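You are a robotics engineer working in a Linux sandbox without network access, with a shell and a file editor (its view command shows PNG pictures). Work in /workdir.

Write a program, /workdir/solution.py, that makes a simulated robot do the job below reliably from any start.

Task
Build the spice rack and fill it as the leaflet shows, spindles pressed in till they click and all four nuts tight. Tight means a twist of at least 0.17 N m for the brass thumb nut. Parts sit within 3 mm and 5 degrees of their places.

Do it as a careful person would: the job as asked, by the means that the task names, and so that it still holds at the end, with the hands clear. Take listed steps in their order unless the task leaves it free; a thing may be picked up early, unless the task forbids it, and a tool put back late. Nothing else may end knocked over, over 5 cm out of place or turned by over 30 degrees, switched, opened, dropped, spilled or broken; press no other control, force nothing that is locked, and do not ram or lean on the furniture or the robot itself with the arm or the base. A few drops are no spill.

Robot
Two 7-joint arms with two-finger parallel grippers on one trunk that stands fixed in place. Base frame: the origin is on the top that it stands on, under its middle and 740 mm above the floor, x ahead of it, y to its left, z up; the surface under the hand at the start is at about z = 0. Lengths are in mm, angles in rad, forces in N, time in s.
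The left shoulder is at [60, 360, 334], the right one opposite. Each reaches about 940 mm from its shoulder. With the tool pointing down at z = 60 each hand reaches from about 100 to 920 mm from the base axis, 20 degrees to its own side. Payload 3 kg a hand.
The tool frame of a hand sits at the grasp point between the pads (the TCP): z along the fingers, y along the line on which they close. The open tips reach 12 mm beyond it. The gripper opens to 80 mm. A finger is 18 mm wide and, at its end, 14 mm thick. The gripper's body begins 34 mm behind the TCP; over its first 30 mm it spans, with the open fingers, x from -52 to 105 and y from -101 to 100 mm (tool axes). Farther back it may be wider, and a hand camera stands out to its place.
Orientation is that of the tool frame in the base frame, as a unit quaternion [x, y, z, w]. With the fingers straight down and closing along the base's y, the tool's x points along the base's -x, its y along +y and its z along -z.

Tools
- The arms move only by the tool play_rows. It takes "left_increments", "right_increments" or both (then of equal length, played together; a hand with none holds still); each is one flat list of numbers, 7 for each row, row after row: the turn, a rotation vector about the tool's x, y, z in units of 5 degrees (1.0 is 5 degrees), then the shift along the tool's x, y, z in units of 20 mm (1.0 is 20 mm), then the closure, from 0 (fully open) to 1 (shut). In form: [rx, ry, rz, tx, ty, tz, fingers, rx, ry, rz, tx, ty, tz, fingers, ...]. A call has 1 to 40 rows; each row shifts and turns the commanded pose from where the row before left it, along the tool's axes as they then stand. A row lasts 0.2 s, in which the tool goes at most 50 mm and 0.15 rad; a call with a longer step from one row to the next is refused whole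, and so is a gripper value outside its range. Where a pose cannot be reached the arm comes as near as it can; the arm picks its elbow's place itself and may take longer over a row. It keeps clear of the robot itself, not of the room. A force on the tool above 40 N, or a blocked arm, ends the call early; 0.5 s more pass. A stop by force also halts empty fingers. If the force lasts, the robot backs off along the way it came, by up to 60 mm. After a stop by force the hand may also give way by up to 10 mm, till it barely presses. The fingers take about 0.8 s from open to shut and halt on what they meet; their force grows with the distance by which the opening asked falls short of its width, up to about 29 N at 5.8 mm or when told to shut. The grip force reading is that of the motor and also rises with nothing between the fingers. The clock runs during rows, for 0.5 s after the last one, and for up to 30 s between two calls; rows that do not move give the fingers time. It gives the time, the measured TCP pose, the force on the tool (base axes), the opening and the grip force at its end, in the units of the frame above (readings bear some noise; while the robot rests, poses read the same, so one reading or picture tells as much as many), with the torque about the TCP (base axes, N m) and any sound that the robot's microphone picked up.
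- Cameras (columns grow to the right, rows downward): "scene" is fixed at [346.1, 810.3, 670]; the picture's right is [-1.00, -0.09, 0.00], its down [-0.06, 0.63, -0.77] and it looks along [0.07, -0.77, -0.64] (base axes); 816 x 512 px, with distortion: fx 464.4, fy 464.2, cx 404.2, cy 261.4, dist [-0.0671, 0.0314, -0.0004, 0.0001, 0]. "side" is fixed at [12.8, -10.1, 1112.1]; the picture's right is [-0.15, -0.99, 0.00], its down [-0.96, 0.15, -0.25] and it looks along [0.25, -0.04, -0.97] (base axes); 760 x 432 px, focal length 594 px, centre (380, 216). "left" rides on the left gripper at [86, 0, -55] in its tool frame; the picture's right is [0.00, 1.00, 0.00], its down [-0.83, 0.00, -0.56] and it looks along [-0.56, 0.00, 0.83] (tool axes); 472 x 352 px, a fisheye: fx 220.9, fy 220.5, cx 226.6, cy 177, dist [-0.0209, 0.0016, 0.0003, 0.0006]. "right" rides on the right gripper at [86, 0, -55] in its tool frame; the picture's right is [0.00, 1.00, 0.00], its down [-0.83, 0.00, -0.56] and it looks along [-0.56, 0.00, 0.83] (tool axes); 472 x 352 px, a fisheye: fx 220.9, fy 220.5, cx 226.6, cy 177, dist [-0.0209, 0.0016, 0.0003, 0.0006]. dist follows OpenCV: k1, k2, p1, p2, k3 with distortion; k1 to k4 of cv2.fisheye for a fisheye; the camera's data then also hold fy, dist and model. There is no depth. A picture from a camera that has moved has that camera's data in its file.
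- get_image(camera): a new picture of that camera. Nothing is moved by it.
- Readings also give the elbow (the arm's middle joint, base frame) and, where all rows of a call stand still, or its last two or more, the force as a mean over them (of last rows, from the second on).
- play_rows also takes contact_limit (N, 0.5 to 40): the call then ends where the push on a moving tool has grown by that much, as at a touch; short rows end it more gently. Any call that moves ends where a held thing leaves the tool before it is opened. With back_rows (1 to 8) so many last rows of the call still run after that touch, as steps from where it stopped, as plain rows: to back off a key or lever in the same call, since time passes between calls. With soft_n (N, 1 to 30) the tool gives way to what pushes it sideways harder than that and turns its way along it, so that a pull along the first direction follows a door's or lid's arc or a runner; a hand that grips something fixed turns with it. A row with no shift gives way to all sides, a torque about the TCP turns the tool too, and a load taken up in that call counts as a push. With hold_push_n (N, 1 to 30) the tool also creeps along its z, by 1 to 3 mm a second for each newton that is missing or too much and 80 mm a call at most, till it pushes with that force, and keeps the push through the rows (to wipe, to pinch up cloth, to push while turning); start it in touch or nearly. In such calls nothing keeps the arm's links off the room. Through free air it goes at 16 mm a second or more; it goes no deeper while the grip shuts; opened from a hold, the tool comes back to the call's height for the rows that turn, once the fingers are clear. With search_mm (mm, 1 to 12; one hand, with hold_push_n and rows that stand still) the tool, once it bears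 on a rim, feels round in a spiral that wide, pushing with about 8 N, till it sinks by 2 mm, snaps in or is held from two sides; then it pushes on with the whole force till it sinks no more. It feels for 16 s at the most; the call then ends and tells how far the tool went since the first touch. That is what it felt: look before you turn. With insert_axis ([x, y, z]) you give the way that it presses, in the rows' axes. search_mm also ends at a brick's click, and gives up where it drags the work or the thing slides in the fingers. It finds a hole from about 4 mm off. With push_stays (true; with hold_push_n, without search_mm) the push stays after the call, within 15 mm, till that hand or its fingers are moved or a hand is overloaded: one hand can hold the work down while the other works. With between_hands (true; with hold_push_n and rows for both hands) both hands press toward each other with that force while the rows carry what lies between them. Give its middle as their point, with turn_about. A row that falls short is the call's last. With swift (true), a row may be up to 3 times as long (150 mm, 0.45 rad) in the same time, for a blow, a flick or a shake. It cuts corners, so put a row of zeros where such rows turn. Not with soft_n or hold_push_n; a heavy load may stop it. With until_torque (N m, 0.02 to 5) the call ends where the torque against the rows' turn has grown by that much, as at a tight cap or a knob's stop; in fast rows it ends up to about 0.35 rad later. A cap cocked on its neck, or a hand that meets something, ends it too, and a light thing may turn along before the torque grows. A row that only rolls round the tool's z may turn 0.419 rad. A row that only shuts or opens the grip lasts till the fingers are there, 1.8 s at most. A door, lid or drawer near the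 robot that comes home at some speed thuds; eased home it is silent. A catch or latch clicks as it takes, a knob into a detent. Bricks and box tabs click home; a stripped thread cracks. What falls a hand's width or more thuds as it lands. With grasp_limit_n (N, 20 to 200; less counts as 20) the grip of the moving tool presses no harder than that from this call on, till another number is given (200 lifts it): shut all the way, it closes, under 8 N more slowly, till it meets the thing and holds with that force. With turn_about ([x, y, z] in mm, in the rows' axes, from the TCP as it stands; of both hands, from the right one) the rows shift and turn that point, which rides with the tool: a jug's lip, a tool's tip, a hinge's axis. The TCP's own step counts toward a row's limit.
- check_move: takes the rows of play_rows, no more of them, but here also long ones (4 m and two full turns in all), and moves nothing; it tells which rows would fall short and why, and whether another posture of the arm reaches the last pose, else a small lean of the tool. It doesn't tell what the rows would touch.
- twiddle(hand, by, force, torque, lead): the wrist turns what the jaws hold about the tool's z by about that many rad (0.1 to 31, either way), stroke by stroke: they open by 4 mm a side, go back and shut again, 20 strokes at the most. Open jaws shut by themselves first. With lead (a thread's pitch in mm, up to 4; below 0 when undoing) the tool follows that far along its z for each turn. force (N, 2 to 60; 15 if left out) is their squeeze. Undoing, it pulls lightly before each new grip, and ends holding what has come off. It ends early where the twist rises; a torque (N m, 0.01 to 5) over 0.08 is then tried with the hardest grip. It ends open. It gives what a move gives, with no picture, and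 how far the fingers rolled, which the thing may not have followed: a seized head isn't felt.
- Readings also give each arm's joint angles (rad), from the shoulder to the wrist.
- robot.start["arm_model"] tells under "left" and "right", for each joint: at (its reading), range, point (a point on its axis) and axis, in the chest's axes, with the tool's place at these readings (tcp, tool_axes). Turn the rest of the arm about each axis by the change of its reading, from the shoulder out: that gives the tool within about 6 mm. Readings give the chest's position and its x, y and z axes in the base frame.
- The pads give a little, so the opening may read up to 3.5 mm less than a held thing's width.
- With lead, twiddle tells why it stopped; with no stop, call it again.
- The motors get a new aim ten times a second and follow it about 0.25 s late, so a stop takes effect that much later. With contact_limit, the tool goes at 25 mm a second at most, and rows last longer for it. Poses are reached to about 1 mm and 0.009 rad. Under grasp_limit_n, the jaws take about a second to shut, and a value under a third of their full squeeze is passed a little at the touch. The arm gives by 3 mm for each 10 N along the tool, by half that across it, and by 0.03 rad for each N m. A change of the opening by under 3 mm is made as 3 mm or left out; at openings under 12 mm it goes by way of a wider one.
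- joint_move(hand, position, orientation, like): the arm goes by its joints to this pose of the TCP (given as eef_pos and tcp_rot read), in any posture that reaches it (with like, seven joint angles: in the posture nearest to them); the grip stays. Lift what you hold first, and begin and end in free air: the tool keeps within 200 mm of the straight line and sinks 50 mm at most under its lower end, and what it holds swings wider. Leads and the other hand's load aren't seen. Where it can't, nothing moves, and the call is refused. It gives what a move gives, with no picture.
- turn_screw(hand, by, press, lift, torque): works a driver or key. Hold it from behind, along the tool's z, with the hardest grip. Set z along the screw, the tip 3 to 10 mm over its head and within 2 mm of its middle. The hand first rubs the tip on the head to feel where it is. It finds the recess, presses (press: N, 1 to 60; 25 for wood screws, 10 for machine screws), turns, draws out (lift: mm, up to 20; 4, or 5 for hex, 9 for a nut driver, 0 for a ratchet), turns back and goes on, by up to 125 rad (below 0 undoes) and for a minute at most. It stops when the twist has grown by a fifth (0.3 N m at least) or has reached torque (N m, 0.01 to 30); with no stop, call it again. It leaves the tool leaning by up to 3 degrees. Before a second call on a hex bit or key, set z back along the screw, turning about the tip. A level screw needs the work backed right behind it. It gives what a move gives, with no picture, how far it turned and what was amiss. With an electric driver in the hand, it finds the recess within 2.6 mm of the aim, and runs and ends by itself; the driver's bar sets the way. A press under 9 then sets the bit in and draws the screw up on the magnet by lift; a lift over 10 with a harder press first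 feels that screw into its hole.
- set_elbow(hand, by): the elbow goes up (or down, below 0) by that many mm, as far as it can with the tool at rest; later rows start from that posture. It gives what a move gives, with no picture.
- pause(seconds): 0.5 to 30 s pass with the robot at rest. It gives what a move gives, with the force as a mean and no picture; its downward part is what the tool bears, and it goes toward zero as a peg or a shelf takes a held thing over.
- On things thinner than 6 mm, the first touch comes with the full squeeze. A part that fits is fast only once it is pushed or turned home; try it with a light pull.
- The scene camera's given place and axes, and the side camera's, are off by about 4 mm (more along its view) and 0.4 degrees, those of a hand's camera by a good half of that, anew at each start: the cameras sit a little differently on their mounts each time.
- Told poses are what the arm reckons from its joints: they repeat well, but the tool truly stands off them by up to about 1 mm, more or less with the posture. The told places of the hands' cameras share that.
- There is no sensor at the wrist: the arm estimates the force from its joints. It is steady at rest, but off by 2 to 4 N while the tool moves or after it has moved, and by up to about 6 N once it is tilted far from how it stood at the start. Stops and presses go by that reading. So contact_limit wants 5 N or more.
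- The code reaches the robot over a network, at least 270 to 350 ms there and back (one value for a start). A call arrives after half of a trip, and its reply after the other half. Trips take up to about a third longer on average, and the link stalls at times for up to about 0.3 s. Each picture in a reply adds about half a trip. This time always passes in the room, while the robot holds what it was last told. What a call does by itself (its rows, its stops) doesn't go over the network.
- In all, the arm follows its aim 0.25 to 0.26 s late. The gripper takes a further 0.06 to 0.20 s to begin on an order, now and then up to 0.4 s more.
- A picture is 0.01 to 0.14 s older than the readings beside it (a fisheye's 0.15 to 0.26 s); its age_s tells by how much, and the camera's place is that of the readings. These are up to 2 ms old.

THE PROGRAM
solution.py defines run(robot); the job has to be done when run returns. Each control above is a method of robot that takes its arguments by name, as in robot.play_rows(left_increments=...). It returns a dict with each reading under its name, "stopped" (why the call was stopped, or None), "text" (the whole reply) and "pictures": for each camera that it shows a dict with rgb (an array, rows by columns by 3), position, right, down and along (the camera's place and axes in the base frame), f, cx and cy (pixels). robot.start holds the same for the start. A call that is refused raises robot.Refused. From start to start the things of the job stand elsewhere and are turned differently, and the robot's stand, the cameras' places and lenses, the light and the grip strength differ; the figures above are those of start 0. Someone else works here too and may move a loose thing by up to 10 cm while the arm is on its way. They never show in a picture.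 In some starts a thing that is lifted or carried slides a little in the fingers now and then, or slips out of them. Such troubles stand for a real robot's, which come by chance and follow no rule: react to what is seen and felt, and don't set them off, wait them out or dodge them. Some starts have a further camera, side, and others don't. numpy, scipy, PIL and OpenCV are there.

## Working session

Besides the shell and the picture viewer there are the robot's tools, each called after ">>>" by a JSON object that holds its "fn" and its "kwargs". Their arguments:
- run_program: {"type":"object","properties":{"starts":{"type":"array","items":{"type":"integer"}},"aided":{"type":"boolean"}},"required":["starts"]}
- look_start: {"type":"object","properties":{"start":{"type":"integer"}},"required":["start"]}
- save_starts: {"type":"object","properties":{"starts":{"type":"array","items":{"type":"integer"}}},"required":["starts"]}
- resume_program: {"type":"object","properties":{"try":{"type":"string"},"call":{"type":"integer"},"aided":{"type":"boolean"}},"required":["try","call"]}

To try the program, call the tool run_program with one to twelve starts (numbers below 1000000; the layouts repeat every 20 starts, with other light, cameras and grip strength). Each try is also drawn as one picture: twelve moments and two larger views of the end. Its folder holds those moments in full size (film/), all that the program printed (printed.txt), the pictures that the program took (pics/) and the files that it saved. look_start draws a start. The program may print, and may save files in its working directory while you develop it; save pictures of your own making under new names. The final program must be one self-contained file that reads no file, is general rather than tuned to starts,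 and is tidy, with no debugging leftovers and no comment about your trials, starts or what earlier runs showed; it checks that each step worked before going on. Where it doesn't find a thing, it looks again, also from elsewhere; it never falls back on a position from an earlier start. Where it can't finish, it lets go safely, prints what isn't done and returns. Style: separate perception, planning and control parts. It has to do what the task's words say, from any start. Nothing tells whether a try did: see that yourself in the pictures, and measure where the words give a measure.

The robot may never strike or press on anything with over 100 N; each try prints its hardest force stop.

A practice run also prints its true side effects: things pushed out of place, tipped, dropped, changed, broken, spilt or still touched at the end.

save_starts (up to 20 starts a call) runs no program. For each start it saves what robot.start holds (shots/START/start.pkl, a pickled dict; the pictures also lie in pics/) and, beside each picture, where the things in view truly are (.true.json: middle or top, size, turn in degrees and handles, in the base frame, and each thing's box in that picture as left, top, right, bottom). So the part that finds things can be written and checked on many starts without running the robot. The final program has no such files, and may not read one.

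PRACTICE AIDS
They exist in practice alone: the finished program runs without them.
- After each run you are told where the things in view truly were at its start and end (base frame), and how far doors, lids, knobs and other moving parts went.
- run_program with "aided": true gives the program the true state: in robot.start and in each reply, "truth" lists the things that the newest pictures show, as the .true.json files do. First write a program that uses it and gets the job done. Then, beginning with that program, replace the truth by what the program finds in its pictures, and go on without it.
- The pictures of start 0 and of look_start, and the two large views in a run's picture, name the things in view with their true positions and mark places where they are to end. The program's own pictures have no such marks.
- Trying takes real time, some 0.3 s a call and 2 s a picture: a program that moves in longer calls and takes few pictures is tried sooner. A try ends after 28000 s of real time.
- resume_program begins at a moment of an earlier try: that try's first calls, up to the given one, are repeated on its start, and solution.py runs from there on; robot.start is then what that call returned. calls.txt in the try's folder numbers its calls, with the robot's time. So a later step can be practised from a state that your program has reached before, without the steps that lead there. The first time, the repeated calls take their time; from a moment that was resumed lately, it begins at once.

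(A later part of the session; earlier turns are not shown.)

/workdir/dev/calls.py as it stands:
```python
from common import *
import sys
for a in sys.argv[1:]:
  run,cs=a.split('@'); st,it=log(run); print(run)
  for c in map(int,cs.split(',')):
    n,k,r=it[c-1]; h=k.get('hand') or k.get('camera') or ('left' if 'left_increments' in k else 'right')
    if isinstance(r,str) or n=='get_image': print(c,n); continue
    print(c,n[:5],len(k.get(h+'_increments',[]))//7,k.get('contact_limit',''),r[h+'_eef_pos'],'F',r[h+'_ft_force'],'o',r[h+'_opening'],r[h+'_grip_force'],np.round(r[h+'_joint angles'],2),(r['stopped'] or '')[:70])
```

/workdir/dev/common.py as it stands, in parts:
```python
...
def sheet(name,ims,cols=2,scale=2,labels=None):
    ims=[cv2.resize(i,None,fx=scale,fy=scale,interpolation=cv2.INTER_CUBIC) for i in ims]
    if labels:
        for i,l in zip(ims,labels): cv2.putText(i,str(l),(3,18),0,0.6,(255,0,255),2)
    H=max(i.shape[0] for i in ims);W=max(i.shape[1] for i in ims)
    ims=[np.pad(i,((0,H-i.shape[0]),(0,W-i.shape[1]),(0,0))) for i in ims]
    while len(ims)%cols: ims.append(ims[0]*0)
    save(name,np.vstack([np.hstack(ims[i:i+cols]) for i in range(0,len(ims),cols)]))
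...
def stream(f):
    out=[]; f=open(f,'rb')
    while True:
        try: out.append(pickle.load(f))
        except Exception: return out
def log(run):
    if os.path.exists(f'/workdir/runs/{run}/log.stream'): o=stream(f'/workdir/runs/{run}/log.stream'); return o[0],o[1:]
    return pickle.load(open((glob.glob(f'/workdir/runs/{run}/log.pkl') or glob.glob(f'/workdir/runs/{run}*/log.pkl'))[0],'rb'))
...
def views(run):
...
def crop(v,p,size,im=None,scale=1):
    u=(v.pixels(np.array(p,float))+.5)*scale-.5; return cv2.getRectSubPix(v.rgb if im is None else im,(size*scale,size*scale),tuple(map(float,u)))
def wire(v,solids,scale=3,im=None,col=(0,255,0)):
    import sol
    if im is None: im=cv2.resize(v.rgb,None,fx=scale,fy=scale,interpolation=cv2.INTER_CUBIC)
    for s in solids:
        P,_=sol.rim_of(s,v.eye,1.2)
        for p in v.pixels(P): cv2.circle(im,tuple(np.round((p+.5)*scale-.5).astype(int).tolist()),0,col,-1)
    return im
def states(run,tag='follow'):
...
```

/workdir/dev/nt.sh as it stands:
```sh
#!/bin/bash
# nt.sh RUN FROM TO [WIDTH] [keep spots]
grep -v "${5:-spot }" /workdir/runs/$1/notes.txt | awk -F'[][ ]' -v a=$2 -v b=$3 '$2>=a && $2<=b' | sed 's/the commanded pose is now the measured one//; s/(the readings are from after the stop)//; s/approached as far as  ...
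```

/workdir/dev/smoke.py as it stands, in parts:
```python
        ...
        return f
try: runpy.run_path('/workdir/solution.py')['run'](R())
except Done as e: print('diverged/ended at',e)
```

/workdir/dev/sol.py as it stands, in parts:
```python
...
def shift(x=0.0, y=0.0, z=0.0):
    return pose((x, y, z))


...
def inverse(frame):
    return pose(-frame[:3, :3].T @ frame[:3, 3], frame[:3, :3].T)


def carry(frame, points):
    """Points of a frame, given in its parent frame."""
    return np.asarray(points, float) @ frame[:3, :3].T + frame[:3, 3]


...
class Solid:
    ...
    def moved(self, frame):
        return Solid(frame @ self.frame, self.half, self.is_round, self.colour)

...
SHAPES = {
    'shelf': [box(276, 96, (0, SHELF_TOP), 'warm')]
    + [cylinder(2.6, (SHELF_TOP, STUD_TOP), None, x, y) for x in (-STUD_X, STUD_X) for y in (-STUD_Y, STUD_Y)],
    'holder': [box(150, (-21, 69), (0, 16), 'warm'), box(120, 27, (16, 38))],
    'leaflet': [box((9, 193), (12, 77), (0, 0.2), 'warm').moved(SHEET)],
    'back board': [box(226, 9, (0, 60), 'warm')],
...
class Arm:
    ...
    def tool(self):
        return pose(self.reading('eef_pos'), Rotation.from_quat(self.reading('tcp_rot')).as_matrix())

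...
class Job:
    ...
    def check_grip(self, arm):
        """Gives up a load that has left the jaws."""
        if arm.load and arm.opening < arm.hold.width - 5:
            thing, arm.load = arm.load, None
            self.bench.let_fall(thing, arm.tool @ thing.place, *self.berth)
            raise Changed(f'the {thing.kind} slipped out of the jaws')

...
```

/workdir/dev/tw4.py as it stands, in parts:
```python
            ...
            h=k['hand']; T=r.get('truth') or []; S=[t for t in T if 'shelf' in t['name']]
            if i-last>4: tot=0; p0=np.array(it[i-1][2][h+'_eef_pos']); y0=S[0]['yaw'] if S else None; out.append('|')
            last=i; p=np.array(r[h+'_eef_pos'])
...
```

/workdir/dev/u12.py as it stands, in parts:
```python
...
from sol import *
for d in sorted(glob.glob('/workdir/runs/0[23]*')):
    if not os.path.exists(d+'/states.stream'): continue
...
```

>>> {"fn": "run_program", "kwargs": {"starts": [134,135,136,137,138,139,140,141,145,142], "aided": false}}

```text
start 134: the program ran to its end; ended at 1980 s after 640 calls; force stops 0; side effects: none; picture: runs/035_start134/film.png
truly, at the start (base frame, mm): rack shelf board middle [287.0, 133.0, 45.0], turned -88.0 degrees; end board middle [224.0, 382.0, 25.0], turned 151.0 degrees; end board middle [95.0, -144.0, 25.0], turned -111.0 degrees; bored rail middle [461.0, 465.0, 5.0], turned 8.0 degrees; grooved rail middle [201.0, 576.0, 5.0], turned -173.0 degrees; back board middle [415.0, -176.0, 46.0], turned -5.0 degrees; paprika jar middle [320.0, -268.0, 46.0], turned -124.0 degrees; turmeric jar middle [381.0, 93.0, 46.0], turned -168.0 degrees; oregano jar middle [184.0, -275.0, 46.0], turned 50.0 degrees; pepper jar middle [120.0, 112.0, 46.0],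 turned -1.0 degrees; gallery spindle middle [370.0, -123.0, 40.0], turned -95.0 degrees; gallery spindle middle [419.0, -128.0, 40.0], turned -95.0 degrees; gallery spindle middle [469.0, -133.0, 40.0], turned -95.0 degrees; brass thumb nut middle [326.0, 397.0, 9.0], turned 79.0 degrees; brass thumb nut middle [174.0, 70.0, 9.0], turned -130.0 degrees; brass thumb nut middle [430.0, 260.0, 9.0], turned 17.0 degrees
truly, at the end (base frame, mm): rack shelf board middle [298.0, 33.0, 45.0], turned -96.0 degrees; end board middle [310.0, 159.0, 43.0], turned 84.0 degrees; end board middle [285.0, -93.0, 43.0], turned -96.0 degrees; bored rail middle [260.0, 37.0, 73.0], turned -96.0 degrees; grooved rail middle [336.0, 29.0, 73.0], turned 84.0 degrees; back board middle [336.0, 30.0, 42.0], turned -96.0 degrees; paprika jar middle [306.0, 117.0, 56.0], turned -25.0 degrees; turmeric jar middle [301.0, 61.0, 56.0], turned 156.0 degrees; oregano jar middle [294.0, 5.0, 56.0], turned -1.0 degrees; pepper jar middle [290.0, -51.0, 56.0], turned -67.0 degrees; gallery spindle middle [254.0, -19.0, 42.0], turned -81.0 degrees; gallery spindle middle [265.0, 92.0, 42.0], turned -66.0 degrees; gallery spindle middle [260.0, 37.0, 42.0], turned -51.0 degrees; brass thumb nut middle [323.0, -97.0, 86.0], turned 76.0 degrees; brass thumb nut middle [247.0, -90.0, 86.0], turned -79.0 degrees; brass thumb nut middle [272.0, 163.0, 86.0], turned -13.0 degrees
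The rack is built and filled.
calls 640 sim 1980 real 1607 cpu 163

start 135: the program ran to its end; ended at 1648 s after 483 calls; force stops 0; side effects: none; picture: runs/035_start135/film.png
truly, at the start (base frame, mm): rack shelf board middle [314.0, 48.0, 45.0], turned -85.0 degrees; end board middle [168.0, 78.0, 25.0], turned -127.0 degrees; end board middle [415.0, -437.0, 25.0], turned 33.0 degrees; bored rail middle [314.0, 359.0, 5.0], turned 1.0 degrees; grooved rail middle [355.0, 424.0, 5.0], turned -170.0 degrees; back board middle [274.0, -297.0, 46.0], turned -21.0 degrees; paprika jar middle [472.0, -56.0, 46.0], turned 30.0 degrees; turmeric jar middle [467.0, 37.0, 46.0], turned -3.0 degrees; oregano jar middle [149.0, -43.0, 46.0], turned 149.0 degrees; pepper jar middle [286.0, -437.0, 46.0], turned 171.0 degrees; gallery spindle middle [244.0, -234.0, 40.0], turned -111.0 degrees; gallery spindle middle [291.0, -252.0, 40.0], turned -111.0 degrees; gallery spindle middle [338.0, -270.0, 40.0], turned -111.0 degrees; brass thumb nut middle [331.0, 285.0, 9.0], turned -131.0 degrees; brass thumb nut middle [475.0, 311.0, 9.0], turned -37.0 degrees; brass thumb nut middle [399.0, 305.0, 9.0], turned 170.0 degrees
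truly, at the end (base frame, mm): rack shelf board middle [311.0, -68.0, 45.0], turned -88.0 degrees; end board middle [307.0, 59.0, 43.0], turned -88.0 degrees; end board middle [314.0, -195.0, 43.0], turned 92.0 degrees; bored rail middle [273.0, -69.0, 73.0], turned -88.0 degrees; grooved rail middle [349.0, -67.0, 73.0], turned 92.0 degrees; back board middle [349.0, -67.0, 42.0], turned 92.0 degrees; paprika jar middle [309.0, 16.0, 56.0], turned 2.0 degrees; turmeric jar middle [310.0, -41.0, 56.0], turned -77.0 degrees; oregano jar middle [312.0, -96.0, 56.0], turned 151.0 degrees; pepper jar middle [313.0, -153.0, 56.0], turned 7.0 degrees; gallery spindle middle [273.0, -69.0, 42.0], turned -88.0 degrees; gallery spindle middle [274.0, -125.0, 42.0], turned -148.0 degrees; gallery spindle middle [271.0, -13.0, 42.0], turned -104.0 degrees; brass thumb nut middle [269.0, 58.0, 86.0], turned -69.0 degrees; brass thumb nut middle [352.0, -194.0, 86.0], turned 175.0 degrees; brass thumb nut middle [345.0, 60.0, 86.0], turned 160.0 degrees
The rack is built and filled.
calls 483 sim 1648 real 1382 cpu 132

start 136: the program ran to its end; ended at 1993 s after 666 calls; force stops 0; side effects: none; picture: runs/035_start136/film.png
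truly, at the start (base frame, mm): rack shelf board middle [189.0, -192.0, 45.0], turned 163.0 degrees; end board middle [325.0, 95.0, 25.0], turned 104.0 degrees; end board middle [359.0, -327.0, 25.0], turned 76.0 degrees; bored rail middle [446.0, 154.0, 5.0], turned -2.0 degrees; grooved rail middle [280.0, 271.0, 5.0], turned -148.0 degrees; back board middle [377.0, -499.0, 46.0], turned -24.0 degrees; paprika jar middle [283.0, -600.0, 46.0], turned -57.0 degrees; turmeric jar middle [458.0, -242.0, 46.0], turned -64.0 degrees; oregano jar middle [214.0, -490.0, 46.0], turned -4.0 degrees; pepper jar middle [393.0, -98.0, 46.0], turned 110.0 degrees; gallery spindle middle [350.0, -435.0, 40.0], turned -114.0 degrees; gallery spindle middle [396.0, -455.0, 40.0], turned -114.0 degrees; gallery spindle middle [442.0, -475.0, 40.0], turned -114.0 degrees; brass thumb nut middle [468.0, -101.0, 9.0], turned 81.0 degrees; brass thumb nut middle [276.0, -17.0, 9.0], turned 4.0 degrees; brass thumb nut middle [210.0, -67.0, 9.0], turned 175.0 degrees
truly, at the end (base frame, mm): rack shelf board middle [358.0, -209.0, 45.0], turned 80.0 degrees; end board middle [337.0, -334.0, 43.0], turned 80.0 degrees; end board middle [379.0, -83.0, 43.0], turned 80.0 degrees; bored rail middle [395.0, -215.0, 73.0], turned -99.0 degrees; grooved rail middle [321.0, -202.0, 73.0], turned -100.0 degrees; back board middle [321.0, -202.0, 42.0], turned -99.0 degrees; paprika jar middle [344.0, -292.0, 56.0], turned -7.0 degrees; turmeric jar middle [353.0, -236.0, 56.0], turned -29.0 degrees; oregano jar middle [363.0, -181.0, 56.0], turned 61.0 degrees; pepper jar middle [373.0, -126.0, 56.0], turned -170.0 degrees; gallery spindle middle [405.0, -160.0, 42.0], turned -68.0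 degrees; gallery spindle middle [396.0, -215.0, 42.0], turned 100.0 degrees; gallery spindle middle [386.0, -270.0, 42.0], turned -72.0 degrees; brass thumb nut middle [374.0, -340.0, 86.0], turned -49.0 degrees; brass thumb nut middle [300.0, -328.0, 86.0], turned -76.0 degrees; brass thumb nut middle [342.0, -77.0, 86.0], turned 120.0 degrees
The rack is built and filled.
calls 666 sim 1993 real 1549 cpu 139

start 137: the program ran to its end; ended at 1861 s after 578 calls; force stops 0; side effects: none; picture: runs/035_start137/film.png
truly, at the start (base frame, mm): rack shelf board middle [364.0, -205.0, 45.0], turned 19.0 degrees; end board middle [190.0, 137.0, 25.0], turned 162.0 degrees; end board middle [344.0, -344.0, 25.0], turned -79.0 degrees; bored rail middle [421.0, 97.0, 5.0], turned -176.0 degrees; grooved rail middle [415.0, 237.0, 5.0], turned -3.0 degrees; back board middle [354.0, -504.0, 46.0], turned 5.0 degrees; paprika jar middle [99.0, -182.0, 46.0], turned 18.0 degrees; turmeric jar middle [282.0, -37.0, 46.0], turned 14.0 degrees; oregano jar middle [352.0, -619.0, 46.0], turned 164.0 degrees; pepper jar middle [448.0, -374.0, 46.0], turned 28.0 degrees; gallery spindle middle [300.0, -460.0, 40.0], turned -85.0 degrees; gallery spindle middle [350.0, -456.0, 40.0], turned -85.0 degrees; gallery spindle middle [400.0, -452.0, 40.0], turned -85.0 degrees; brass thumb nut middle [157.0, -13.0, 9.0], turned 47.0 degrees; brass thumb nut middle [395.0, 331.0, 9.0], turned 135.0 degrees; brass thumb nut middle [449.0, -3.0, 9.0], turned -101.0 degrees
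truly, at the end (base frame, mm): rack shelf board middle [304.0, -174.0, 45.0], turned 88.0 degrees; end board middle [309.0, -47.0, 43.0], turned 88.0 degrees; end board middle [300.0, -300.0, 43.0], turned -92.0 degrees; bored rail middle [342.0, -175.0, 73.0], turned -92.0 degrees; grooved rail middle [266.0, -172.0, 73.0], turned 88.0 degrees; back board middle [267.0, -172.0, 42.0], turned 88.0 degrees; paprika jar middle [301.0, -257.0, 56.0], turned -29.0 degrees; turmeric jar middle [303.0, -202.0, 56.0], turned -3.0 degrees; oregano jar middle [305.0, -145.0, 56.0], turned -109.0 degrees; pepper jar middle [307.0, -89.0, 56.0], turned 160.0 degrees; gallery spindle middle [345.0, -119.0, 42.0], turned 103.0 degrees; gallery spindle middle [342.0, -175.0, 42.0], turned -2.0 degrees; gallery spindle middle [340.0, -231.0, 42.0], turned -62.0 degrees; brass thumb nut middle [261.0, -299.0, 86.0], turned 82.0 degrees; brass thumb nut middle [347.0, -48.0, 86.0], turned 101.0 degrees; brass thumb nut middle [271.0, -45.0, 86.0], turned -176.0 degrees
The rack is built and filled.
calls 578 sim 1861 real 1577 cpu 139

start 138: the program ran to its end; ended at 2444 s after 824 calls; force stops 0; side effects: none; picture: runs/035_start138/film.png
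truly, at the start (base frame, mm): rack shelf board middle [243.0, 167.0, 45.0], turned 93.0 degrees; end board middle [353.0, 388.0, 25.0], turned 142.0 degrees; end board middle [122.0, -214.0, 25.0], turned -71.0 degrees; bored rail middle [229.0, 563.0, 5.0], turned -3.0 degrees; grooved rail middle [367.0, 494.0, 5.0], turned 0.0 degrees; back board middle [297.0, -168.0, 46.0], turned -37.0 degrees; paprika jar middle [248.0, -309.0, 46.0], turned -113.0 degrees; turmeric jar middle [359.0, 240.0, 46.0], turned 12.0 degrees; oregano jar middle [349.0, 2.0, 46.0], turned 106.0 degrees; pepper jar middle [81.0, -89.0, 46.0], turned 65.0 degrees; gallery spindle middle [286.0, -100.0, 40.0], turned -127.0 degrees; gallery spindle middle [326.0, -130.0, 40.0], turned -127.0 degrees; gallery spindle middle [366.0, -160.0, 40.0], turned -127.0 degrees; brass thumb nut middle [232.0, 629.0, 9.0], turned 95.0 degrees; brass thumb nut middle [106.0, 81.0, 9.0], turned 142.0 degrees; brass thumb nut middle [352.0, 83.0, 9.0], turned -83.0 degrees
truly, at the end (base frame, mm): rack shelf board middle [471.0, -318.0, 45.0], turned 163.0 degrees; end board middle [349.0, -281.0, 43.0], turned 163.0 degrees; end board middle [592.0, -355.0, 43.0], turned -17.0 degrees; bored rail middle [481.0, -281.0, 73.0], turned 163.0 degrees; grooved rail middle [459.0, -354.0, 73.0], turned 163.0 degrees; back board middle [459.0, -354.0, 42.0], turned 163.0 degrees; paprika jar middle [550.0, -342.0, 56.0], turned 21.0 degrees; turmeric jar middle [498.0, -326.0, 56.0], turned -35.0 degrees; oregano jar middle [444.0, -310.0, 56.0], turned 44.0 degrees; pepper jar middle [390.0, -294.0, 56.0], turned -117.0 degrees; gallery spindle middle [428.0, -265.0, 42.0], turned -123.0 degrees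; gallery spindle middle [482.0, -281.0, 42.0], turned -142.0 degrees; gallery spindle middle [535.0, -298.0, 42.0], turned -107.0 degrees; brass thumb nut middle [338.0, -317.0, 86.0], turned -24.0 degrees; brass thumb nut middle [360.0, -244.0, 86.0], turned -175.0 degrees; brass thumb nut middle [603.0, -318.0, 86.0], turned 108.0 degrees
The rack is built and filled.
calls 824 sim 2443 real 1866 cpu 225

start 139: the program ran to its end; ended at 2059 s after 676 calls; force stops 0; side effects: none; picture: runs/035_start139/film.png
truly, at the start (base frame, mm): rack shelf board middle [324.0, 129.0, 45.0], turned -88.0 degrees; end board middle [211.0, 104.0, 25.0], turned 172.0 degrees; end board middle [466.0, 70.0, 25.0], turned 122.0 degrees; bored rail middle [367.0, 443.0, 5.0], turned -173.0 degrees; grooved rail middle [383.0, 625.0, 5.0], turned 178.0 degrees; back board middle [387.0, -190.0, 46.0], turned 0.0 degrees; paprika jar middle [191.0, -145.0, 46.0], turned -81.0 degrees; turmeric jar middle [463.0, 264.0, 46.0], turned -116.0 degrees; oregano jar middle [226.0, -280.0, 46.0], turned 126.0 degrees; pepper jar middle [505.0, -10.0, 46.0], turned -66.0 degrees; gallery spindle middle [337.0, -143.0, 40.0], turned -90.0 degrees; gallery spindle middle [387.0, -142.0, 40.0], turned -90.0 degrees; gallery spindle middle [437.0, -142.0, 40.0], turned -90.0 degrees; brass thumb nut middle [341.0, 518.0, 9.0], turned -64.0 degrees; brass thumb nut middle [143.0, 431.0, 9.0], turned 129.0 degrees; brass thumb nut middle [406.0, 328.0, 9.0], turned 113.0 degrees
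truly, at the end (base frame, mm): rack shelf board middle [380.0, 227.0, 45.0], turned -98.0 degrees; end board middle [362.0, 102.0, 43.0], turned 82.0 degrees; end board middle [397.0, 353.0, 43.0], turned -98.0 degrees; bored rail middle [342.0, 232.0, 73.0], turned 82.0 degrees; grooved rail middle [417.0, 222.0, 73.0], turned 82.0 degrees; back board middle [417.0, 222.0, 42.0], turned -98.0 degrees; paprika jar middle [392.0, 310.0, 56.0], turned -14.0 degrees; turmeric jar middle [383.0, 255.0, 56.0], turned -169.0 degrees; oregano jar middle [376.0, 199.0, 56.0], turned 162.0 degrees; pepper jar middle [368.0, 143.0, 56.0], turned -14.0 degrees; gallery spindle middle [334.0, 177.0, 42.0], turned -83.0 degrees; gallery spindle middle [342.0, 232.0, 42.0], turned -68.0 degrees; gallery spindle middle [350.0, 288.0, 42.0], turned -55.0 degrees; brass thumb nut middle [360.0, 358.0, 86.0], turned -104.0 degrees; brass thumb nut middle [399.0, 96.0, 86.0], turned -120.0 degrees; brass thumb nut middle [324.0, 107.0, 86.0], turned -148.0 degrees
The rack is built and filled.
calls 676 sim 2059 real 1765 cpu 197

start 140: the program ran to its end; ended at 2160 s after 687 calls; force stops 0; side effects: none; picture: runs/035_start140/film.png
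truly, at the start (base frame, mm): rack shelf board middle [252.0, -32.0, 45.0], turned -9.0 degrees; end board middle [245.0, 220.0, 25.0], turned 98.0 degrees; end board middle [356.0, -181.0, 25.0], turned -16.0 degrees; bored rail middle [462.0, 411.0, 5.0], turned -168.0 degrees; grooved rail middle [365.0, 300.0, 5.0], turned 14.0 degrees; back board middle [288.0, -383.0, 46.0], turned 13.0 degrees; paprika jar middle [472.0, -439.0, 46.0], turned -28.0 degrees; turmeric jar middle [189.0, 154.0, 46.0], turned 121.0 degrees; oregano jar middle [384.0, -507.0, 46.0], turned 46.0 degrees; pepper jar middle [411.0, -283.0, 46.0], turned -167.0 degrees; gallery spindle middle [228.0, -348.0, 40.0], turned -77.0 degrees; gallery spindle middle [277.0, -336.0, 40.0], turned -77.0 degrees; gallery spindle middle [325.0, -325.0, 40.0], turned -77.0 degrees; brass thumb nut middle [365.0, 77.0, 9.0], turned 70.0 degrees; brass thumb nut middle [433.0, 57.0, 9.0], turned -80.0 degrees; brass thumb nut middle [195.0, 93.0, 9.0], turned 92.0 degrees
truly, at the end (base frame, mm): rack shelf board middle [345.0, -19.0, 45.0], turned -104.0 degrees; end board middle [376.0, 104.0, 43.0], turned 76.0 degrees; end board middle [313.0, -142.0, 43.0], turned -104.0 degrees; bored rail middle [308.0, -9.0, 73.0], turned -104.0 degrees; grooved rail middle [381.0, -29.0, 73.0], turned 76.0 degrees; back board middle [381.0, -29.0, 42.0], turned 76.0 degrees; paprika jar middle [366.0, 63.0, 56.0], turned 48.0 degrees; turmeric jar middle [352.0, 8.0, 56.0], turned 47.0 degrees; oregano jar middle [338.0, -46.0, 56.0], turned 106.0 degrees; pepper jar middle [324.0, -100.0, 56.0], turned 179.0 degrees; gallery spindle middle [294.0, -64.0, 42.0], turned -179.0 degrees; gallery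 spindle middle [308.0, -9.0, 42.0], turned -119.0 degrees; gallery spindle middle [322.0, 45.0, 42.0], turned -104.0 degrees; brass thumb nut middle [413.0, 95.0, 86.0], turned 83.0 degrees; brass thumb nut middle [276.0, -132.0, 86.0], turned -170.0 degrees; brass thumb nut middle [350.0, -151.0, 86.0], turned 93.0 degrees
The rack is built and filled.
calls 687 sim 2160 real 1850 cpu 225

start 141: the program ran to its end; ended at 2217 s after 718 calls; force stops 0; side effects: none; picture: runs/035_start141/film.png
truly, at the start (base frame, mm): rack shelf board middle [236.0, -206.0, 45.0], turned -90.0 degrees; end board middle [97.0, -175.0, 25.0], turned -1.0 degrees; end board middle [365.0, -592.0, 25.0], turned -43.0 degrees; bored rail middle [179.0, 85.0, 5.0], turned 11.0 degrees; grooved rail middle [294.0, 257.0, 5.0], turned -17.0 degrees; back board middle [257.0, -465.0, 46.0], turned 18.0 degrees; paprika jar middle [257.0, -568.0, 46.0], turned 47.0 degrees; turmeric jar middle [336.0, -113.0, 46.0], turned -57.0 degrees; pepper jar middle [352.0, -251.0, 46.0], turned -14.0 degrees; gallery spindle middle [194.0, -436.0, 40.0], turned -72.0 degrees; gallery spindle middle [242.0, -420.0, 40.0], turned -72.0 degrees; gallery spindle middle [289.0, -404.0, 40.0], turned -72.0 degrees; brass thumb nut middle [135.0, -96.0, 9.0], turned -52.0 degrees; brass thumb nut middle [345.0, -48.0, 9.0], turned 26.0 degrees; brass thumb nut middle [134.0, -48.0, 9.0], turned -106.0 degrees; brass thumb nut middle [423.0, 74.0, 9.0], turned -162.0 degrees
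truly, at the end (base frame, mm): rack shelf board middle [481.0, 253.0, 45.0], turned -15.0 degrees; end board middle [604.0, 222.0, 43.0], turned 165.0 degrees; end board middle [358.0, 285.0, 43.0], turned -15.0 degrees; bored rail middle [472.0, 217.0, 73.0], turned -15.0 degrees; grooved rail middle [491.0, 290.0, 73.0], turned -15.0 degrees; back board middle [491.0, 290.0, 42.0], turned 165.0 degrees; paprika jar middle [400.0, 274.0, 56.0], turned -27.0 degrees; turmeric jar middle [455.0, 260.0, 56.0], turned -145.0 degrees; oregano jar middle [508.0, 247.0, 56.0], turned -2.0 degrees; pepper jar middle [562.0, 232.0, 56.0], turned 16.0 degrees; gallery spindle middle [526.0, 202.0, 42.0], turned -164.0 degrees; gallery spindle middle [471.0, 216.0, 42.0], turned -118.0 degrees; gallery spindle middle [417.0, 231.0, 42.0], turned 166.0 degrees; brass thumb nut middle [613.0, 258.0, 86.0], turned -6.0 degrees; brass thumb nut middle [349.0, 248.0, 86.0], turned 175.0 degrees; brass thumb nut middle [594.0, 184.0, 86.0], turned -60.0 degrees
The rack is built and filled.
calls 718 sim 2217 real 1946 cpu 284

start 145: the program ran to its end; ended at 1677 s after 496 calls; force stops 0; side effects: none; picture: runs/035_start145/film.png
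truly, at the start (base frame, mm): rack shelf board middle [304.0, -175.0, 45.0], turned 91.0 degrees; end board middle [219.0, 65.0, 25.0], turned -4.0 degrees; end board middle [211.0, -658.0, 25.0], turned 65.0 degrees; bored rail middle [169.0, 200.0, 5.0], turned 2.0 degrees; grooved rail middle [463.0, 222.0, 5.0], turned -10.0 degrees; back board middle [365.0, -500.0, 46.0], turned 16.0 degrees; paprika jar middle [435.0, -293.0, 46.0], turned 48.0 degrees; turmeric jar middle [454.0, 82.0, 46.0], turned -27.0 degrees; oregano jar middle [196.0, -395.0, 46.0], turned -108.0 degrees; pepper jar middle [483.0, -92.0, 46.0], turned 116.0 degrees; gallery spindle middle [304.0, -467.0, 40.0], turned -74.0 degrees; gallery spindle middle [352.0, -454.0, 40.0], turned -74.0 degrees; gallery spindle middle [400.0, -440.0, 40.0], turned -74.0 degrees; brass thumb nut middle [326.0, 96.0, 9.0], turned 74.0 degrees; brass thumb nut middle [368.0, 42.0, 9.0], turned 121.0 degrees; brass thumb nut middle [64.0, 112.0, 9.0], turned 78.0 degrees
truly, at the end (base frame, mm): rack shelf board middle [318.0, -212.0, 45.0], turned 85.0 degrees; end board middle [329.0, -86.0, 43.0], turned -95.0 degrees; end board middle [308.0, -339.0, 43.0], turned 85.0 degrees; bored rail middle [356.0, -216.0, 73.0], turned 85.0 degrees; grooved rail middle [280.0, -209.0, 73.0], turned -95.0 degrees; back board middle [280.0, -209.0, 42.0], turned 85.0 degrees; paprika jar middle [312.0, -297.0, 56.0], turned 44.0 degrees; turmeric jar middle [315.0, -240.0, 56.0], turned -107.0 degrees; oregano jar middle [320.0, -184.0, 56.0], turned 172.0 degrees; pepper jar middle [326.0, -128.0, 56.0], turned 111.0 degrees; gallery spindle middle [361.0, -160.0, 42.0], turned 116.0 degrees; gallery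 spindle middle [352.0, -271.0, 42.0], turned -49.0 degrees; brass thumb nut middle [291.0, -83.0, 86.0], turned 77.0 degrees; brass thumb nut middle [270.0, -336.0, 86.0], turned 42.0 degrees; brass thumb nut middle [367.0, -89.0, 86.0], turned -110.0 degrees; brass thumb nut middle [346.0, -342.0, 86.0], turned 147.0 degrees
The rack is built and filled.
calls 496 sim 1677 real 1560 cpu 145

start 142: the program ran to its end; ended at 1844 s after 591 calls; force stops 0; side effects: none; picture: runs/035_start142/film.png
truly, at the start (base frame, mm): rack shelf board middle [186.0, 98.0, 45.0], turned -180.0 degrees; end board middle [214.0, -2.0, 25.0], turned 59.0 degrees; end board middle [173.0, -273.0, 25.0], turned 63.0 degrees; bored rail middle [409.0, 372.0, 5.0], turned 5.0 degrees; grooved rail middle [262.0, 425.0, 5.0], turned -2.0 degrees; back board middle [434.0, -198.0, 46.0], turned -3.0 degrees; paprika jar middle [321.0, -406.0, 46.0], turned 77.0 degrees; turmeric jar middle [409.0, 93.0, 46.0], turned 24.0 degrees; oregano jar middle [104.0, -123.0, 46.0], turned -143.0 degrees; pepper jar middle [379.0, -11.0, 46.0], turned 8.0 degrees; gallery spindle middle [386.0, -148.0, 40.0], turned -93.0 degrees; gallery spindle middle [436.0, -150.0, 40.0], turned -93.0 degrees; gallery spindle middle [486.0, -153.0, 40.0], turned -93.0 degrees; brass thumb nut middle [193.0, 365.0, 9.0], turned 172.0 degrees; brass thumb nut middle [347.0, 492.0, 9.0], turned 9.0 degrees; brass thumb nut middle [386.0, 315.0, 9.0], turned -89.0 degrees
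truly, at the end (base frame, mm): rack shelf board middle [371.0, 226.0, 45.0], turned -156.0 degrees; end board middle [255.0, 174.0, 43.0], turned 24.0 degrees; end board middle [486.0, 277.0, 43.0], turned -156.0 degrees; bored rail middle [355.0, 260.0, 73.0], turned -156.0 degrees; grooved rail middle [386.0, 191.0, 73.0], turned 24.0 degrees; back board middle [386.0, 191.0, 42.0], turned -156.0 degrees; paprika jar middle [448.0, 259.0, 56.0], turned -79.0 degrees; turmeric jar middle [396.0, 237.0, 56.0], turned 62.0 degrees; oregano jar middle [345.0, 214.0, 56.0], turned -119.0 degrees; pepper jar middle [293.0, 191.0, 56.0], turned 16.0 degrees; gallery spindle middle [304.0, 237.0, 42.0], turned -67.0 degrees; gallery spindle middle [355.0, 260.0, 42.0], turned -67.0 degrees; gallery spindle middle [406.0, 283.0, 42.0], turned -67.0 degrees; brass thumb nut middle [502.0, 243.0, 86.0], turned -73.0 degrees; brass thumb nut middle [239.0, 208.0, 86.0], turned -86.0 degrees; brass thumb nut middle [270.0, 139.0, 86.0], turned -51.0 degrees
The rack is built and filled.
calls 591 sim 1844 real 1549 cpu 146
```

```bash
cd /workdir; ls runs/035_start134; grep -H "SETBACK\|GAVE\|Traceback\|LOAD MOVED" runs/035_start*/notes.txt | sed 's/runs.035_start//; s/.notes.txt//' | cut -c1-150; grep -h -A4 "slide by" runs/035_start13[48]/notes.txt | grep -v spot | cut -c1-150
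```

```text
calls.txt
film
film.png
log.stream
notes.txt
pics
printed.txt
solution.py
states.stream
134:[215 476s] SETBACK the left arm did not get there: stopped (left hand): the held thing left the tool; the commanded pose is now the measured one
134:[388 993s] SETBACK the jaws did not close on the nut
134:[395 1006s] SETBACK the way down is not as planned
136:[172 372s] SETBACK the spindle did not go in
136:[184 399s] SETBACK the spindle did not go in
136:[208 447s] SETBACK the spindle did not go in
136:[217 465s] SETBACK the way down is not as planned
138:[199 470s] SETBACK the left arm did not get there: stopped in row 1 (left hand): the held thing left the tool; the commanded pose is now the measu
138:[411 1077s] SETBACK the right arm did not get there: stopped (right hand): the held thing left the tool; the commanded pose is now the measured on
138:[540 1674s] SETBACK the right arm did not get there: stopped in row 1 (right hand): the held thing left the tool; the commanded pose is now the me
138:[613 1825s] SETBACK the left arm did not get there: stopped in row 4 (left hand): the held thing left the tool; the commanded pose is now the meas
139:[416 1170s] SETBACK the nut cannot be set down as it is held
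140:[323 847s] SETBACK the way down is not as planned
140:[394 1157s] SETBACK the left arm did not get there: stopped (left hand): the held thing left the tool; the commanded pose is now the measured one
140:[429 1246s] SETBACK the way down is not as planned
140:[493 1579s] SETBACK the right arm did not get there: stopped in row 1 (right hand): the held thing left the tool; the commanded pose is now the me
141:[497 1727s] SETBACK the left arm did not get there: stopped (left hand): the held thing left the tool; the commanded pose is now the measured one
141:[558 1869s] SETBACK the way down is not as planned
141:[575 1906s] SETBACK the left arm did not get there: stopped in row 7 (left hand): the held thing left the tool; the commanded pose is now the meas
142:[252 514s]   LOAD MOVED
145:[239 489s]   LOAD MOVED
[333 709s] slide by right [ 21. -21.]
--
[460 1457s] slide by left [ -0. -30.]
[476 1495s] nut by right cost 0.8 stance 0 tilt 0.2>0.2 x 0 to [440. -20.]
--
[351 786s] slide by right [-21.  21.]
--
[510 1590s] slide by left [30.  0.]
```

```bash
cd /workdir; dev/nt.sh 035_start136 160 230 200; echo; dev/nt.sh 035_start134 380 410 200 XXX; cat runs/035_start134/printed.txt | tail -5; head -3 runs/035_start134/calls.txt; tail -3 runs/035_start134/calls.txt
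```

```text
[164 338s] load z -1.3 pitch 0.0 0.00>0.00 n4
[167 347s] down [-0.4 0. 9.4]
[168 348s] pressed [-0.5 0. 9.4]
[169 366s] play_rows: the right tool went since the first touch: [-0.5, 0.6, -3.8]
[169 366s] felt [-1.1 -0.4 5.5]
[170 369s] pushed -2.6
[171 370s] pushed -4.0
[172 372s] SETBACK the spindle did not go in
[178 384s] load z -14.1 pitch -15.8 0.00>0.74 n38
[181 393s] down [ 0.2 -0. -3.8]
[182 395s] pushed -4.4
[183 397s] pushed -11.9
[184 399s] SETBACK the spindle did not go in
[190 408s] load z -2.7 pitch -0.5 0.03>0.05 n110
[193 417s] down [ 0.1 0. -4. ]
[194 419s] pushed -11.8
[195 420s] pushed -11.9
[203 435s] load z -8.0 pitch -4.5 0.00>0.00 n91
[206 444s] down [-0. 0.2 -3.9]
[208 447s] SETBACK the spindle did not go in
[208 447s] spindle by left cost 0.3 stance 0 tilt 0.0>0.0 x 0
[217 465s] areas [(1, 0, 1159), (2, 0, 1170)]
[217 465s] SETBACK the way down is not as planned
[217 465s] spindle by right cost 3.4 stance 2 tilt 0.7>0.9 x -10

[385 985s] spot nut 0 1.00 0.90 [446. 334.]
[385 985s] hole -0.08
[388 993s] grip 0.0
[388 993s] SETBACK the jaws did not close on the nut
[390 997s] nut by right cost 0.9 stance 0 tilt 0.0>0.0 x 0
[395 1006s] spot nut 0 1.00 1.00 [422. 387.]
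[395 1006s] spot nut 1 0.99 0.63 [419. 381.]
[395 1006s] spot nut 2 0.99 0.71 [431. 386.]
[395 1006s] spot nut 3 1.00 0.72 [424. 387.]
[395 1006s] areas [(0, 0, 911), (1, 44, 777), (2, -1, 819), (3, -89, 823)]
[395 1006s] hole -0.16
[395 1006s] SETBACK the way down is not as planned
[395 1006s] nut by left cost 1.2 stance 0 tilt 0.0>0.0 x 0
[407 1033s] spot nut 0 1.00 1.00 [422. 386.]
[407 1033s] spot nut 1 1.00 0.64 [412. 387.]
[407 1033s] spot nut 1 1.00 0.65 [412. 387.]
[407 1033s] spot nut 2 1.00 0.56 [428. 386.]
[407 1033s] spot nut 3 1.00 0.64 [422. 387.]
[407 1033s] areas [(0, 0, 1032), (0, 0, 1032), (1, 1, 918), (1, 1, 917), (2, -2, 889), (2, -2, 895), (3, -89, 909), (3, 0, 907)]
[407 1033s] hole -0.02
[410 1043s] grip 20.9 miss [-0.3 -0.1 0. ]
The rack is built and filled.
calls 640 sim 1980 real 1607 cpu 163
1 1.1 s play_rows
2 2.6 s play_rows
3 4.9 s joint_move
635 1977.4 s joint_move
636 1978.5 s joint_move
637 1979.5 s joint_move
```

View /workdir/runs/035_start138/film.png

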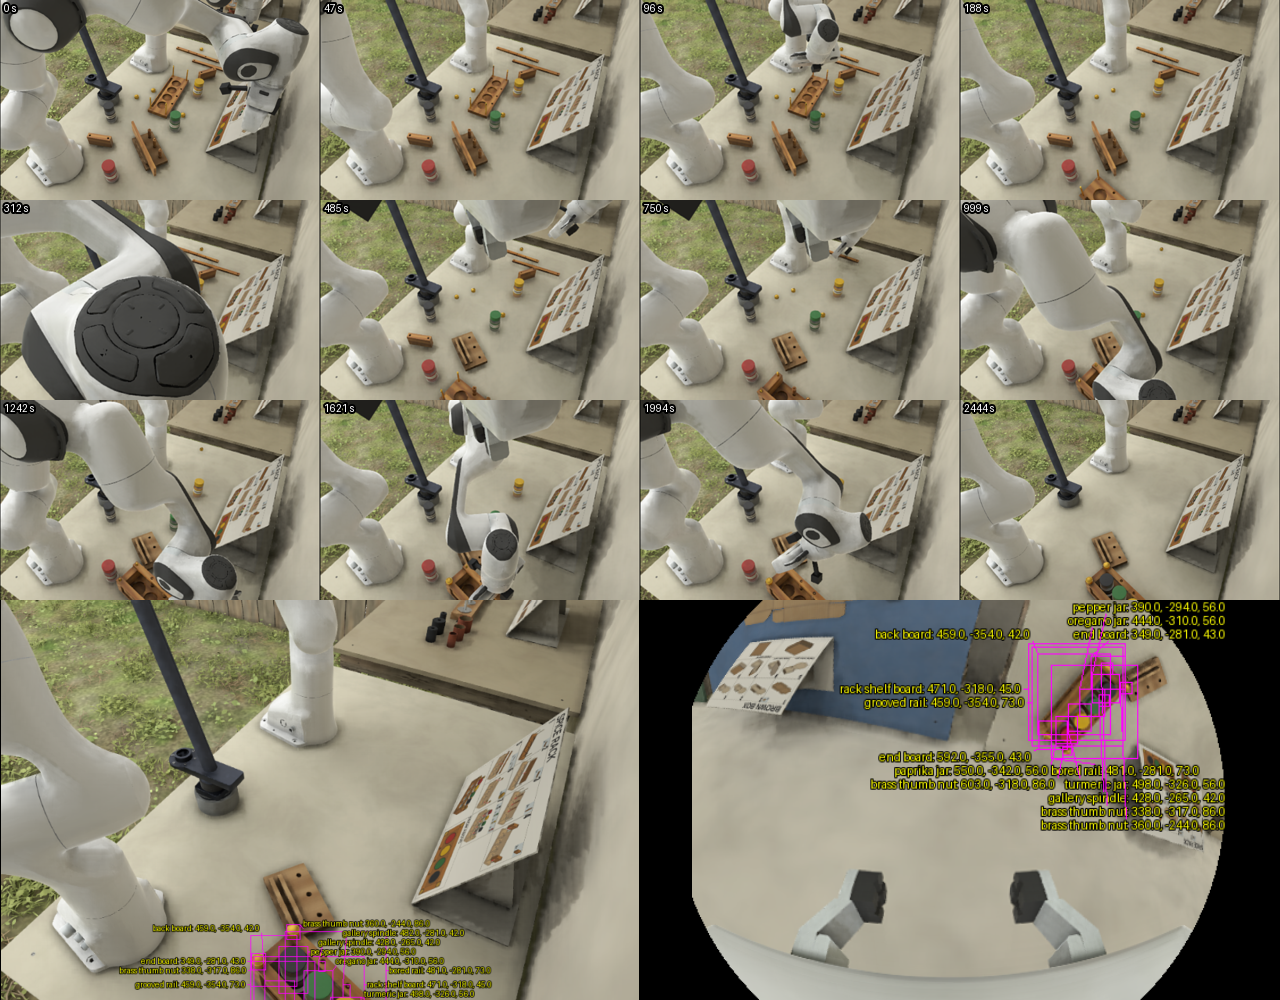

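```bash
cd /workdir/dev; python calls.py 035_start136@156,157,158,167,168,169,170,171,181,182,183,193,194,195,206,207 | cut -c1-170; ../dev/nt.sh 035_start136 100 160 200;  ../dev/nt.sh 035_start136 217 260 200;
```

```text
035_start136
156 play_ 1  [396.8, -455.4, 60.0] F [0.5, -0.9, 2.5] o 12.9 25.7 [-0.22  0.14 -0.04  2.86  0.05  0.14 -3.31] 
157 play_ 4  [396.8, -455.7, 79.6] F [1.2, -0.1, 1.0] o 12.9 25.6 [-0.21  0.06 -0.06  2.87  0.02  0.21 -3.29] 
158 play_ 5  [396.2, -455.2, 162.0] F [2.5, 0.1, -1.0] o 12.9 26.1 [-0.26 -0.26 -0.01  2.88 -0.    0.52 -3.27] 
167 play_ 8 8 [395.1, -101.1, 71.4] F [1.9, -1.2, 1.1] o 12.9 26.0 [ 0.64  0.22  0.02  2.64 -0.02  0.28 -3.22] stopped in row 4 (right hand): the force on the tool change
168 play_ 7 9 [395.2, -101.0, 71.4] F [0.8, -1.5, 1.9] o 12.9 25.8 [ 0.63  0.22  0.02  2.64 -0.02  0.28 -3.22] stopped in row 3 (right hand): the force on the tool change
169 play_ 2  [395.0, -100.3, 67.5] F [3.3, -2.3, 8.0] o 12.9 26.2 [ 0.61  0.23  0.04  2.64 -0.06  0.27 -3.17] 
170 play_ 9 25 [396.8, -98.8, 59.4] F [3.2, -0.9, 1.9] o 12.9 25.6 [ 0.6   0.26  0.05  2.62 -0.06  0.25 -3.18] stopped in row 9 (right hand): the force on the tool change
171 play_ 5 34 [400.0, -96.7, 58.0] F [2.5, 1.9, 19.2] o 12.9 26.1 [ 0.6   0.28  0.05  2.62 -0.07  0.24 -3.18] 
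181 play_ 8 8 [402.1, -106.0, 58.2] F [-0.4, 0.1, 2.0] o 12.9 26.5 [ 0.5   0.27  0.11  2.62 -0.13  0.25  1.32] 
182 play_ 5 25 [402.4, -105.4, 57.6] F [-7.0, -1.8, 23.9] o 12.9 25.0 [ 0.51  0.27  0.11  2.62 -0.13  0.25  1.33] 
183 play_ 4 34 [402.1, -105.1, 50.1] F [-4.7, -0.8, 24.6] o 12.9 26.4 [ 0.52  0.3   0.09  2.62 -0.14  0.23  1.34] 
193 play_ 8 8 [402.7, -105.9, 58.0] F [2.1, 1.2, 1.7] o 12.9 26.1 [ 0.02  0.32  0.51  2.6  -0.56  0.3   1.63] 
194 play_ 5 25 [402.9, -105.3, 50.2] F [1.5, 1.8, 2.3] o 12.9 26.1 [ 0.02  0.36  0.5   2.58 -0.62  0.29  1.68] 
195 play_ 1 34 [402.9, -105.3, 50.1] F [2.0, 2.1, 2.6] o 12.9 25.9 [ 0.02  0.36  0.5   2.58 -0.62  0.29  1.68] 
206 play_ 6 8 [400.1, 240.2, 50.1] F [1.2, 0.6, -0.6] o 12.9 25.4 [1.05 0.81 0.   1.61 0.   0.72 1.06] 
207 play_ 1  [400.1, 240.2, 50.2] F [1.2, 0.8, -0.4] o 25.9 0.0 [1.05 0.81 0.   1.61 0.   0.72 1.06] 
[109 228s] board [-0.2 -0. -0. ] 0.96
[112 237s] grip 8.7 miss [-0.1 -0.3 0.2]
[120 249s] load z -0.5 pitch -0.6 0.76>0.93 n71
[123 258s] down [ 0.9 -0.3 0.3]
[125 261s] spindle by right cost 0.1 stance 0 tilt 0.0>0.0 x 0
[134 279s] grip 12.9 miss [ 0.3 -0.4 -0.5]
[142 291s] load z -1.4 pitch -0.5 0.73>0.89 n103
[145 300s] down [-0.1 0.2 1.2]
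[146 303s] play_rows: heard: snap
[146 303s] pushed -3.5
[148 306s] spindle by right cost 0.4 stance 0 tilt 0.0>0.0 x 0
[156 326s] grip 12.9 miss [-0. -0. 0.]
[217 465s] areas [(1, 0, 1159), (2, 0, 1170)]
[217 465s] SETBACK the way down is not as planned
[217 465s] spindle by right cost 3.4 stance 2 tilt 0.7>0.9 x -10
[233 498s] grip 12.7 miss [ 0. 0. -0.6]
[242 511s] load z -1.8 pitch -1.3 0.64>0.85 n85
[245 520s] down [-0.3 -0.6 0.9]
[246 523s] play_rows: heard: snap
[246 523s] pushed -5.3
[248 526s] spindle by right cost 1.0 stance 0 tilt 0.2>0.2 x 0
[257 544s] grip 12.9 miss [-0.5 -0.2 0.1]
```

```bash
cd /workdir/dev; cat > u15.py <<'E'
from common import *
import sol,sys
from sol import *
run=sys.argv[1]; V,A,st=views(run); L=[r for r in stream(f'/workdir/runs/{run}/states.stream') if r[1]=='load']
ims=[];lab=[]
for c in map(int,sys.argv[2:]):
    r=[r for r in L if r[0]==c][0]
    for v in [v for v in V if v.call<=c][-r[2]:]:
        im=wire(v,[s.moved(v.tool@r[4]) for s in SHAPES[r[3]]],3)
        ims.append(crop(v,(v.tool@shift(z=20))[:3,3],130,im,3)); lab.append(v.call)
sheet('o.png',ims,4,1,lab)
E
OMP_NUM_THREADS=1 python u15.py 035_start136 142 164 178 190
```

```text
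(no output)
```

View /workdir/dev/o.png

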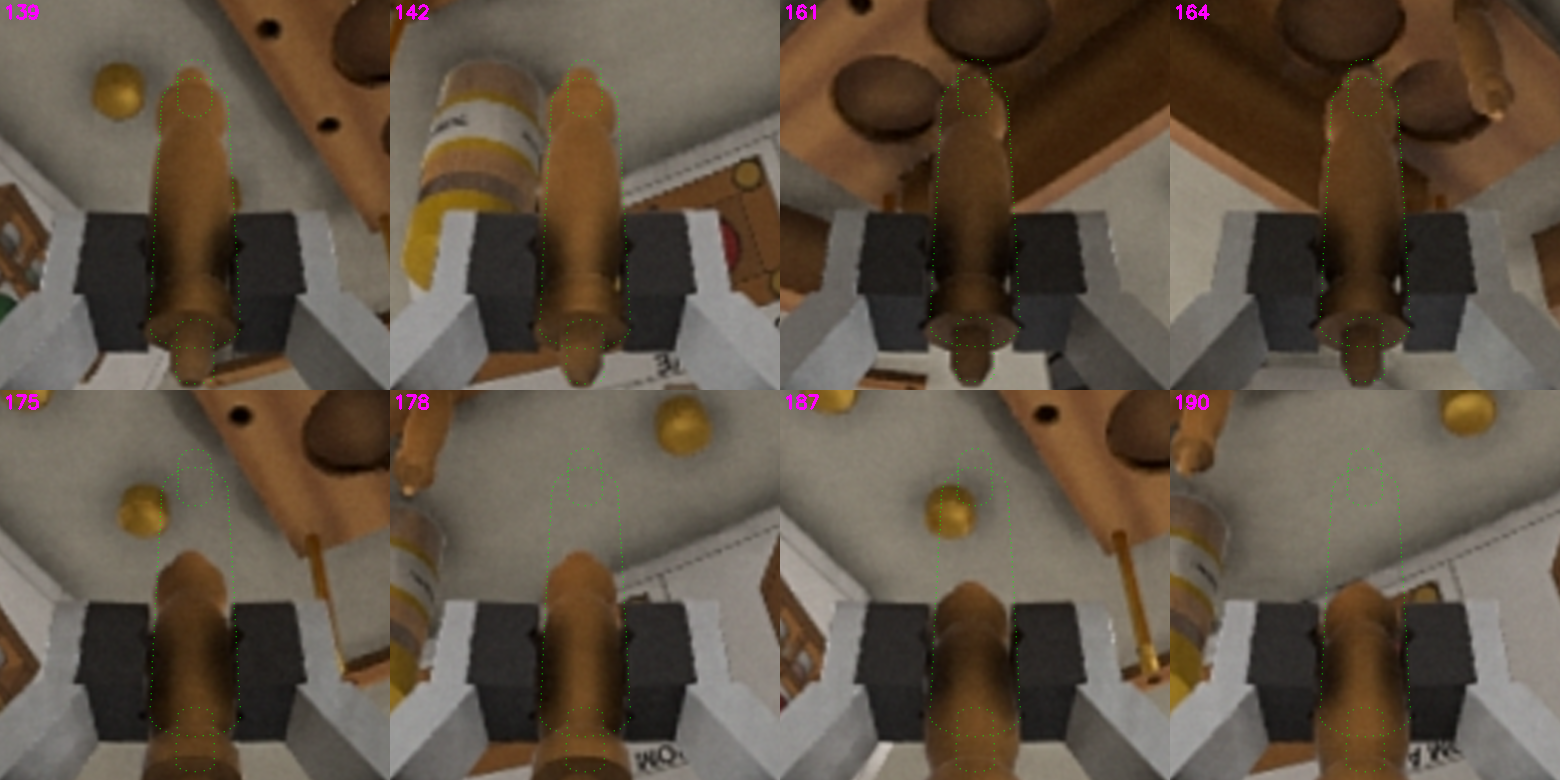

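```bash
cd /workdir/dev; cat > u16.py <<'E'
from common import *
import sol,sys,re
from sol import *
n=0;runs=0
for d in sorted(glob.glob('/workdir/runs/0[23]*')):
    if not os.path.exists(d+'/log.stream') or not os.path.exists(d+'/states.stream'): continue
    src=open(d+'/solution.py').read()
    if d[14:17] in('027','028','031','032','033'): continue
    runs+=1
    notes=open(d+'/notes.txt').read().split('\n'); ev=[l for l in notes if 'SETBACK' in l and ('left the tool' in l or 'slipped out' in l or 'held thing' in l)]
    if not ev: continue
    st,it=log(d[14:]); S=[r for r in stream(d+'/states.stream') if r[1]!='load']
    for l in ev:
        c=int(l[1:].split()[0]); k=[re.match(r'\[\d+ \d+s\] (.*) by (left|right) cost',x) for x in notes if x and x[0]=='[' and int(x[1:].split()[0])<c]; k=[m for m in k if m][-1]
        r=[r for _,_,r in it[:c] if not isinstance(r,str)][-1]; p=np.array(r[k.group(2)+'_eef_pos'])
        sh=[x[1] for x in [s for s in S if s[0]<=c][-1][4] if x[0]=='shelf']
        q=carry(inverse(sh[0]),p) if sh else np.full(3,999)
        over=abs(q[0])<165 and abs(q[1])<75
        print(d[14:].replace('_start','/'),c,k.group(1),'z%d'%p[2],('OVER %s'%np.round(q[:2])) if over else '',end='; '); n+=1
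print(runs,n)
E
OMP_NUM_THREADS=1 python u16.py
```

```text
020/25 212 end board z151 ; 022/29 181 spindle z201 OVER [-56. -40.]; 022/29 181 spindle z201 OVER [-56. -40.]; 022/32 362 nut z50 ; 022/32 406 nut z50 ; 025/14 158 spindle z202 OVER [ 52. -37.]; 025/16 573 black jar z191 ; 025/18 491 red jar z163 ; 025/19 248 bored rail z124 ; 025/40 435 nut z34 ; 025/43 146 spindle z143 ; 025/43 258 end board z132 ; 025/43 500 nut z122 ; 025/43 622 nut z98 ; 025/45 374 red jar z212 ; 029/80 164 spindle z133 OVER [ 56. -39.]; 029/80 400 yellow jar z105 ; 029/80 547 green jar z165 ; 029/83 59 nut z122 ; 029/83 511 green jar z193 ; 029/83 559 green jar z233 ; 029/88 57 shelf z132 OVER [0. 0.]; 029/88 549 green jar z208 ; 029/88 593 green jar z109 OVER [137.  66.]; 029/89 462 yellow jar z169 ; 029/90 442 yellow jar z173 ; 030/103 79 shelf z95 OVER [-0.  0.]; 030/106 314 nut z124 ; 030/92 113 spindle z161 OVER [ -0. -38.]; 030/96 139 spindle z161 ; 030/98 189 end board z153 ; 030/98 257 end board z127 ; 030/98 582 nut z38 ; 034/122 459 red jar z170 ; 034/122 606 green jar z169 ; 034/123 59 nut z121 ; 034/123 254 end board z151 ; 034/125 717 nut z136 OVER [-125.   38.]; 034/128 173 end board z152 ; 034/128 336 end board z69 ; 034/128 563 nut z59 ; 035/134 215 end board z190 ; 035/138 199 end board z68 ; 035/138 411 nut z122 ; 035/138 540 nut z38 ; 035/138 613 nut z93 ; 035/140 394 nut z123 OVER [-108.   67.]; 035/140 493 nut z38 ; 035/141 497 yellow jar z236 ; 035/141 575 yellow jar z133 ; 81 50
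```

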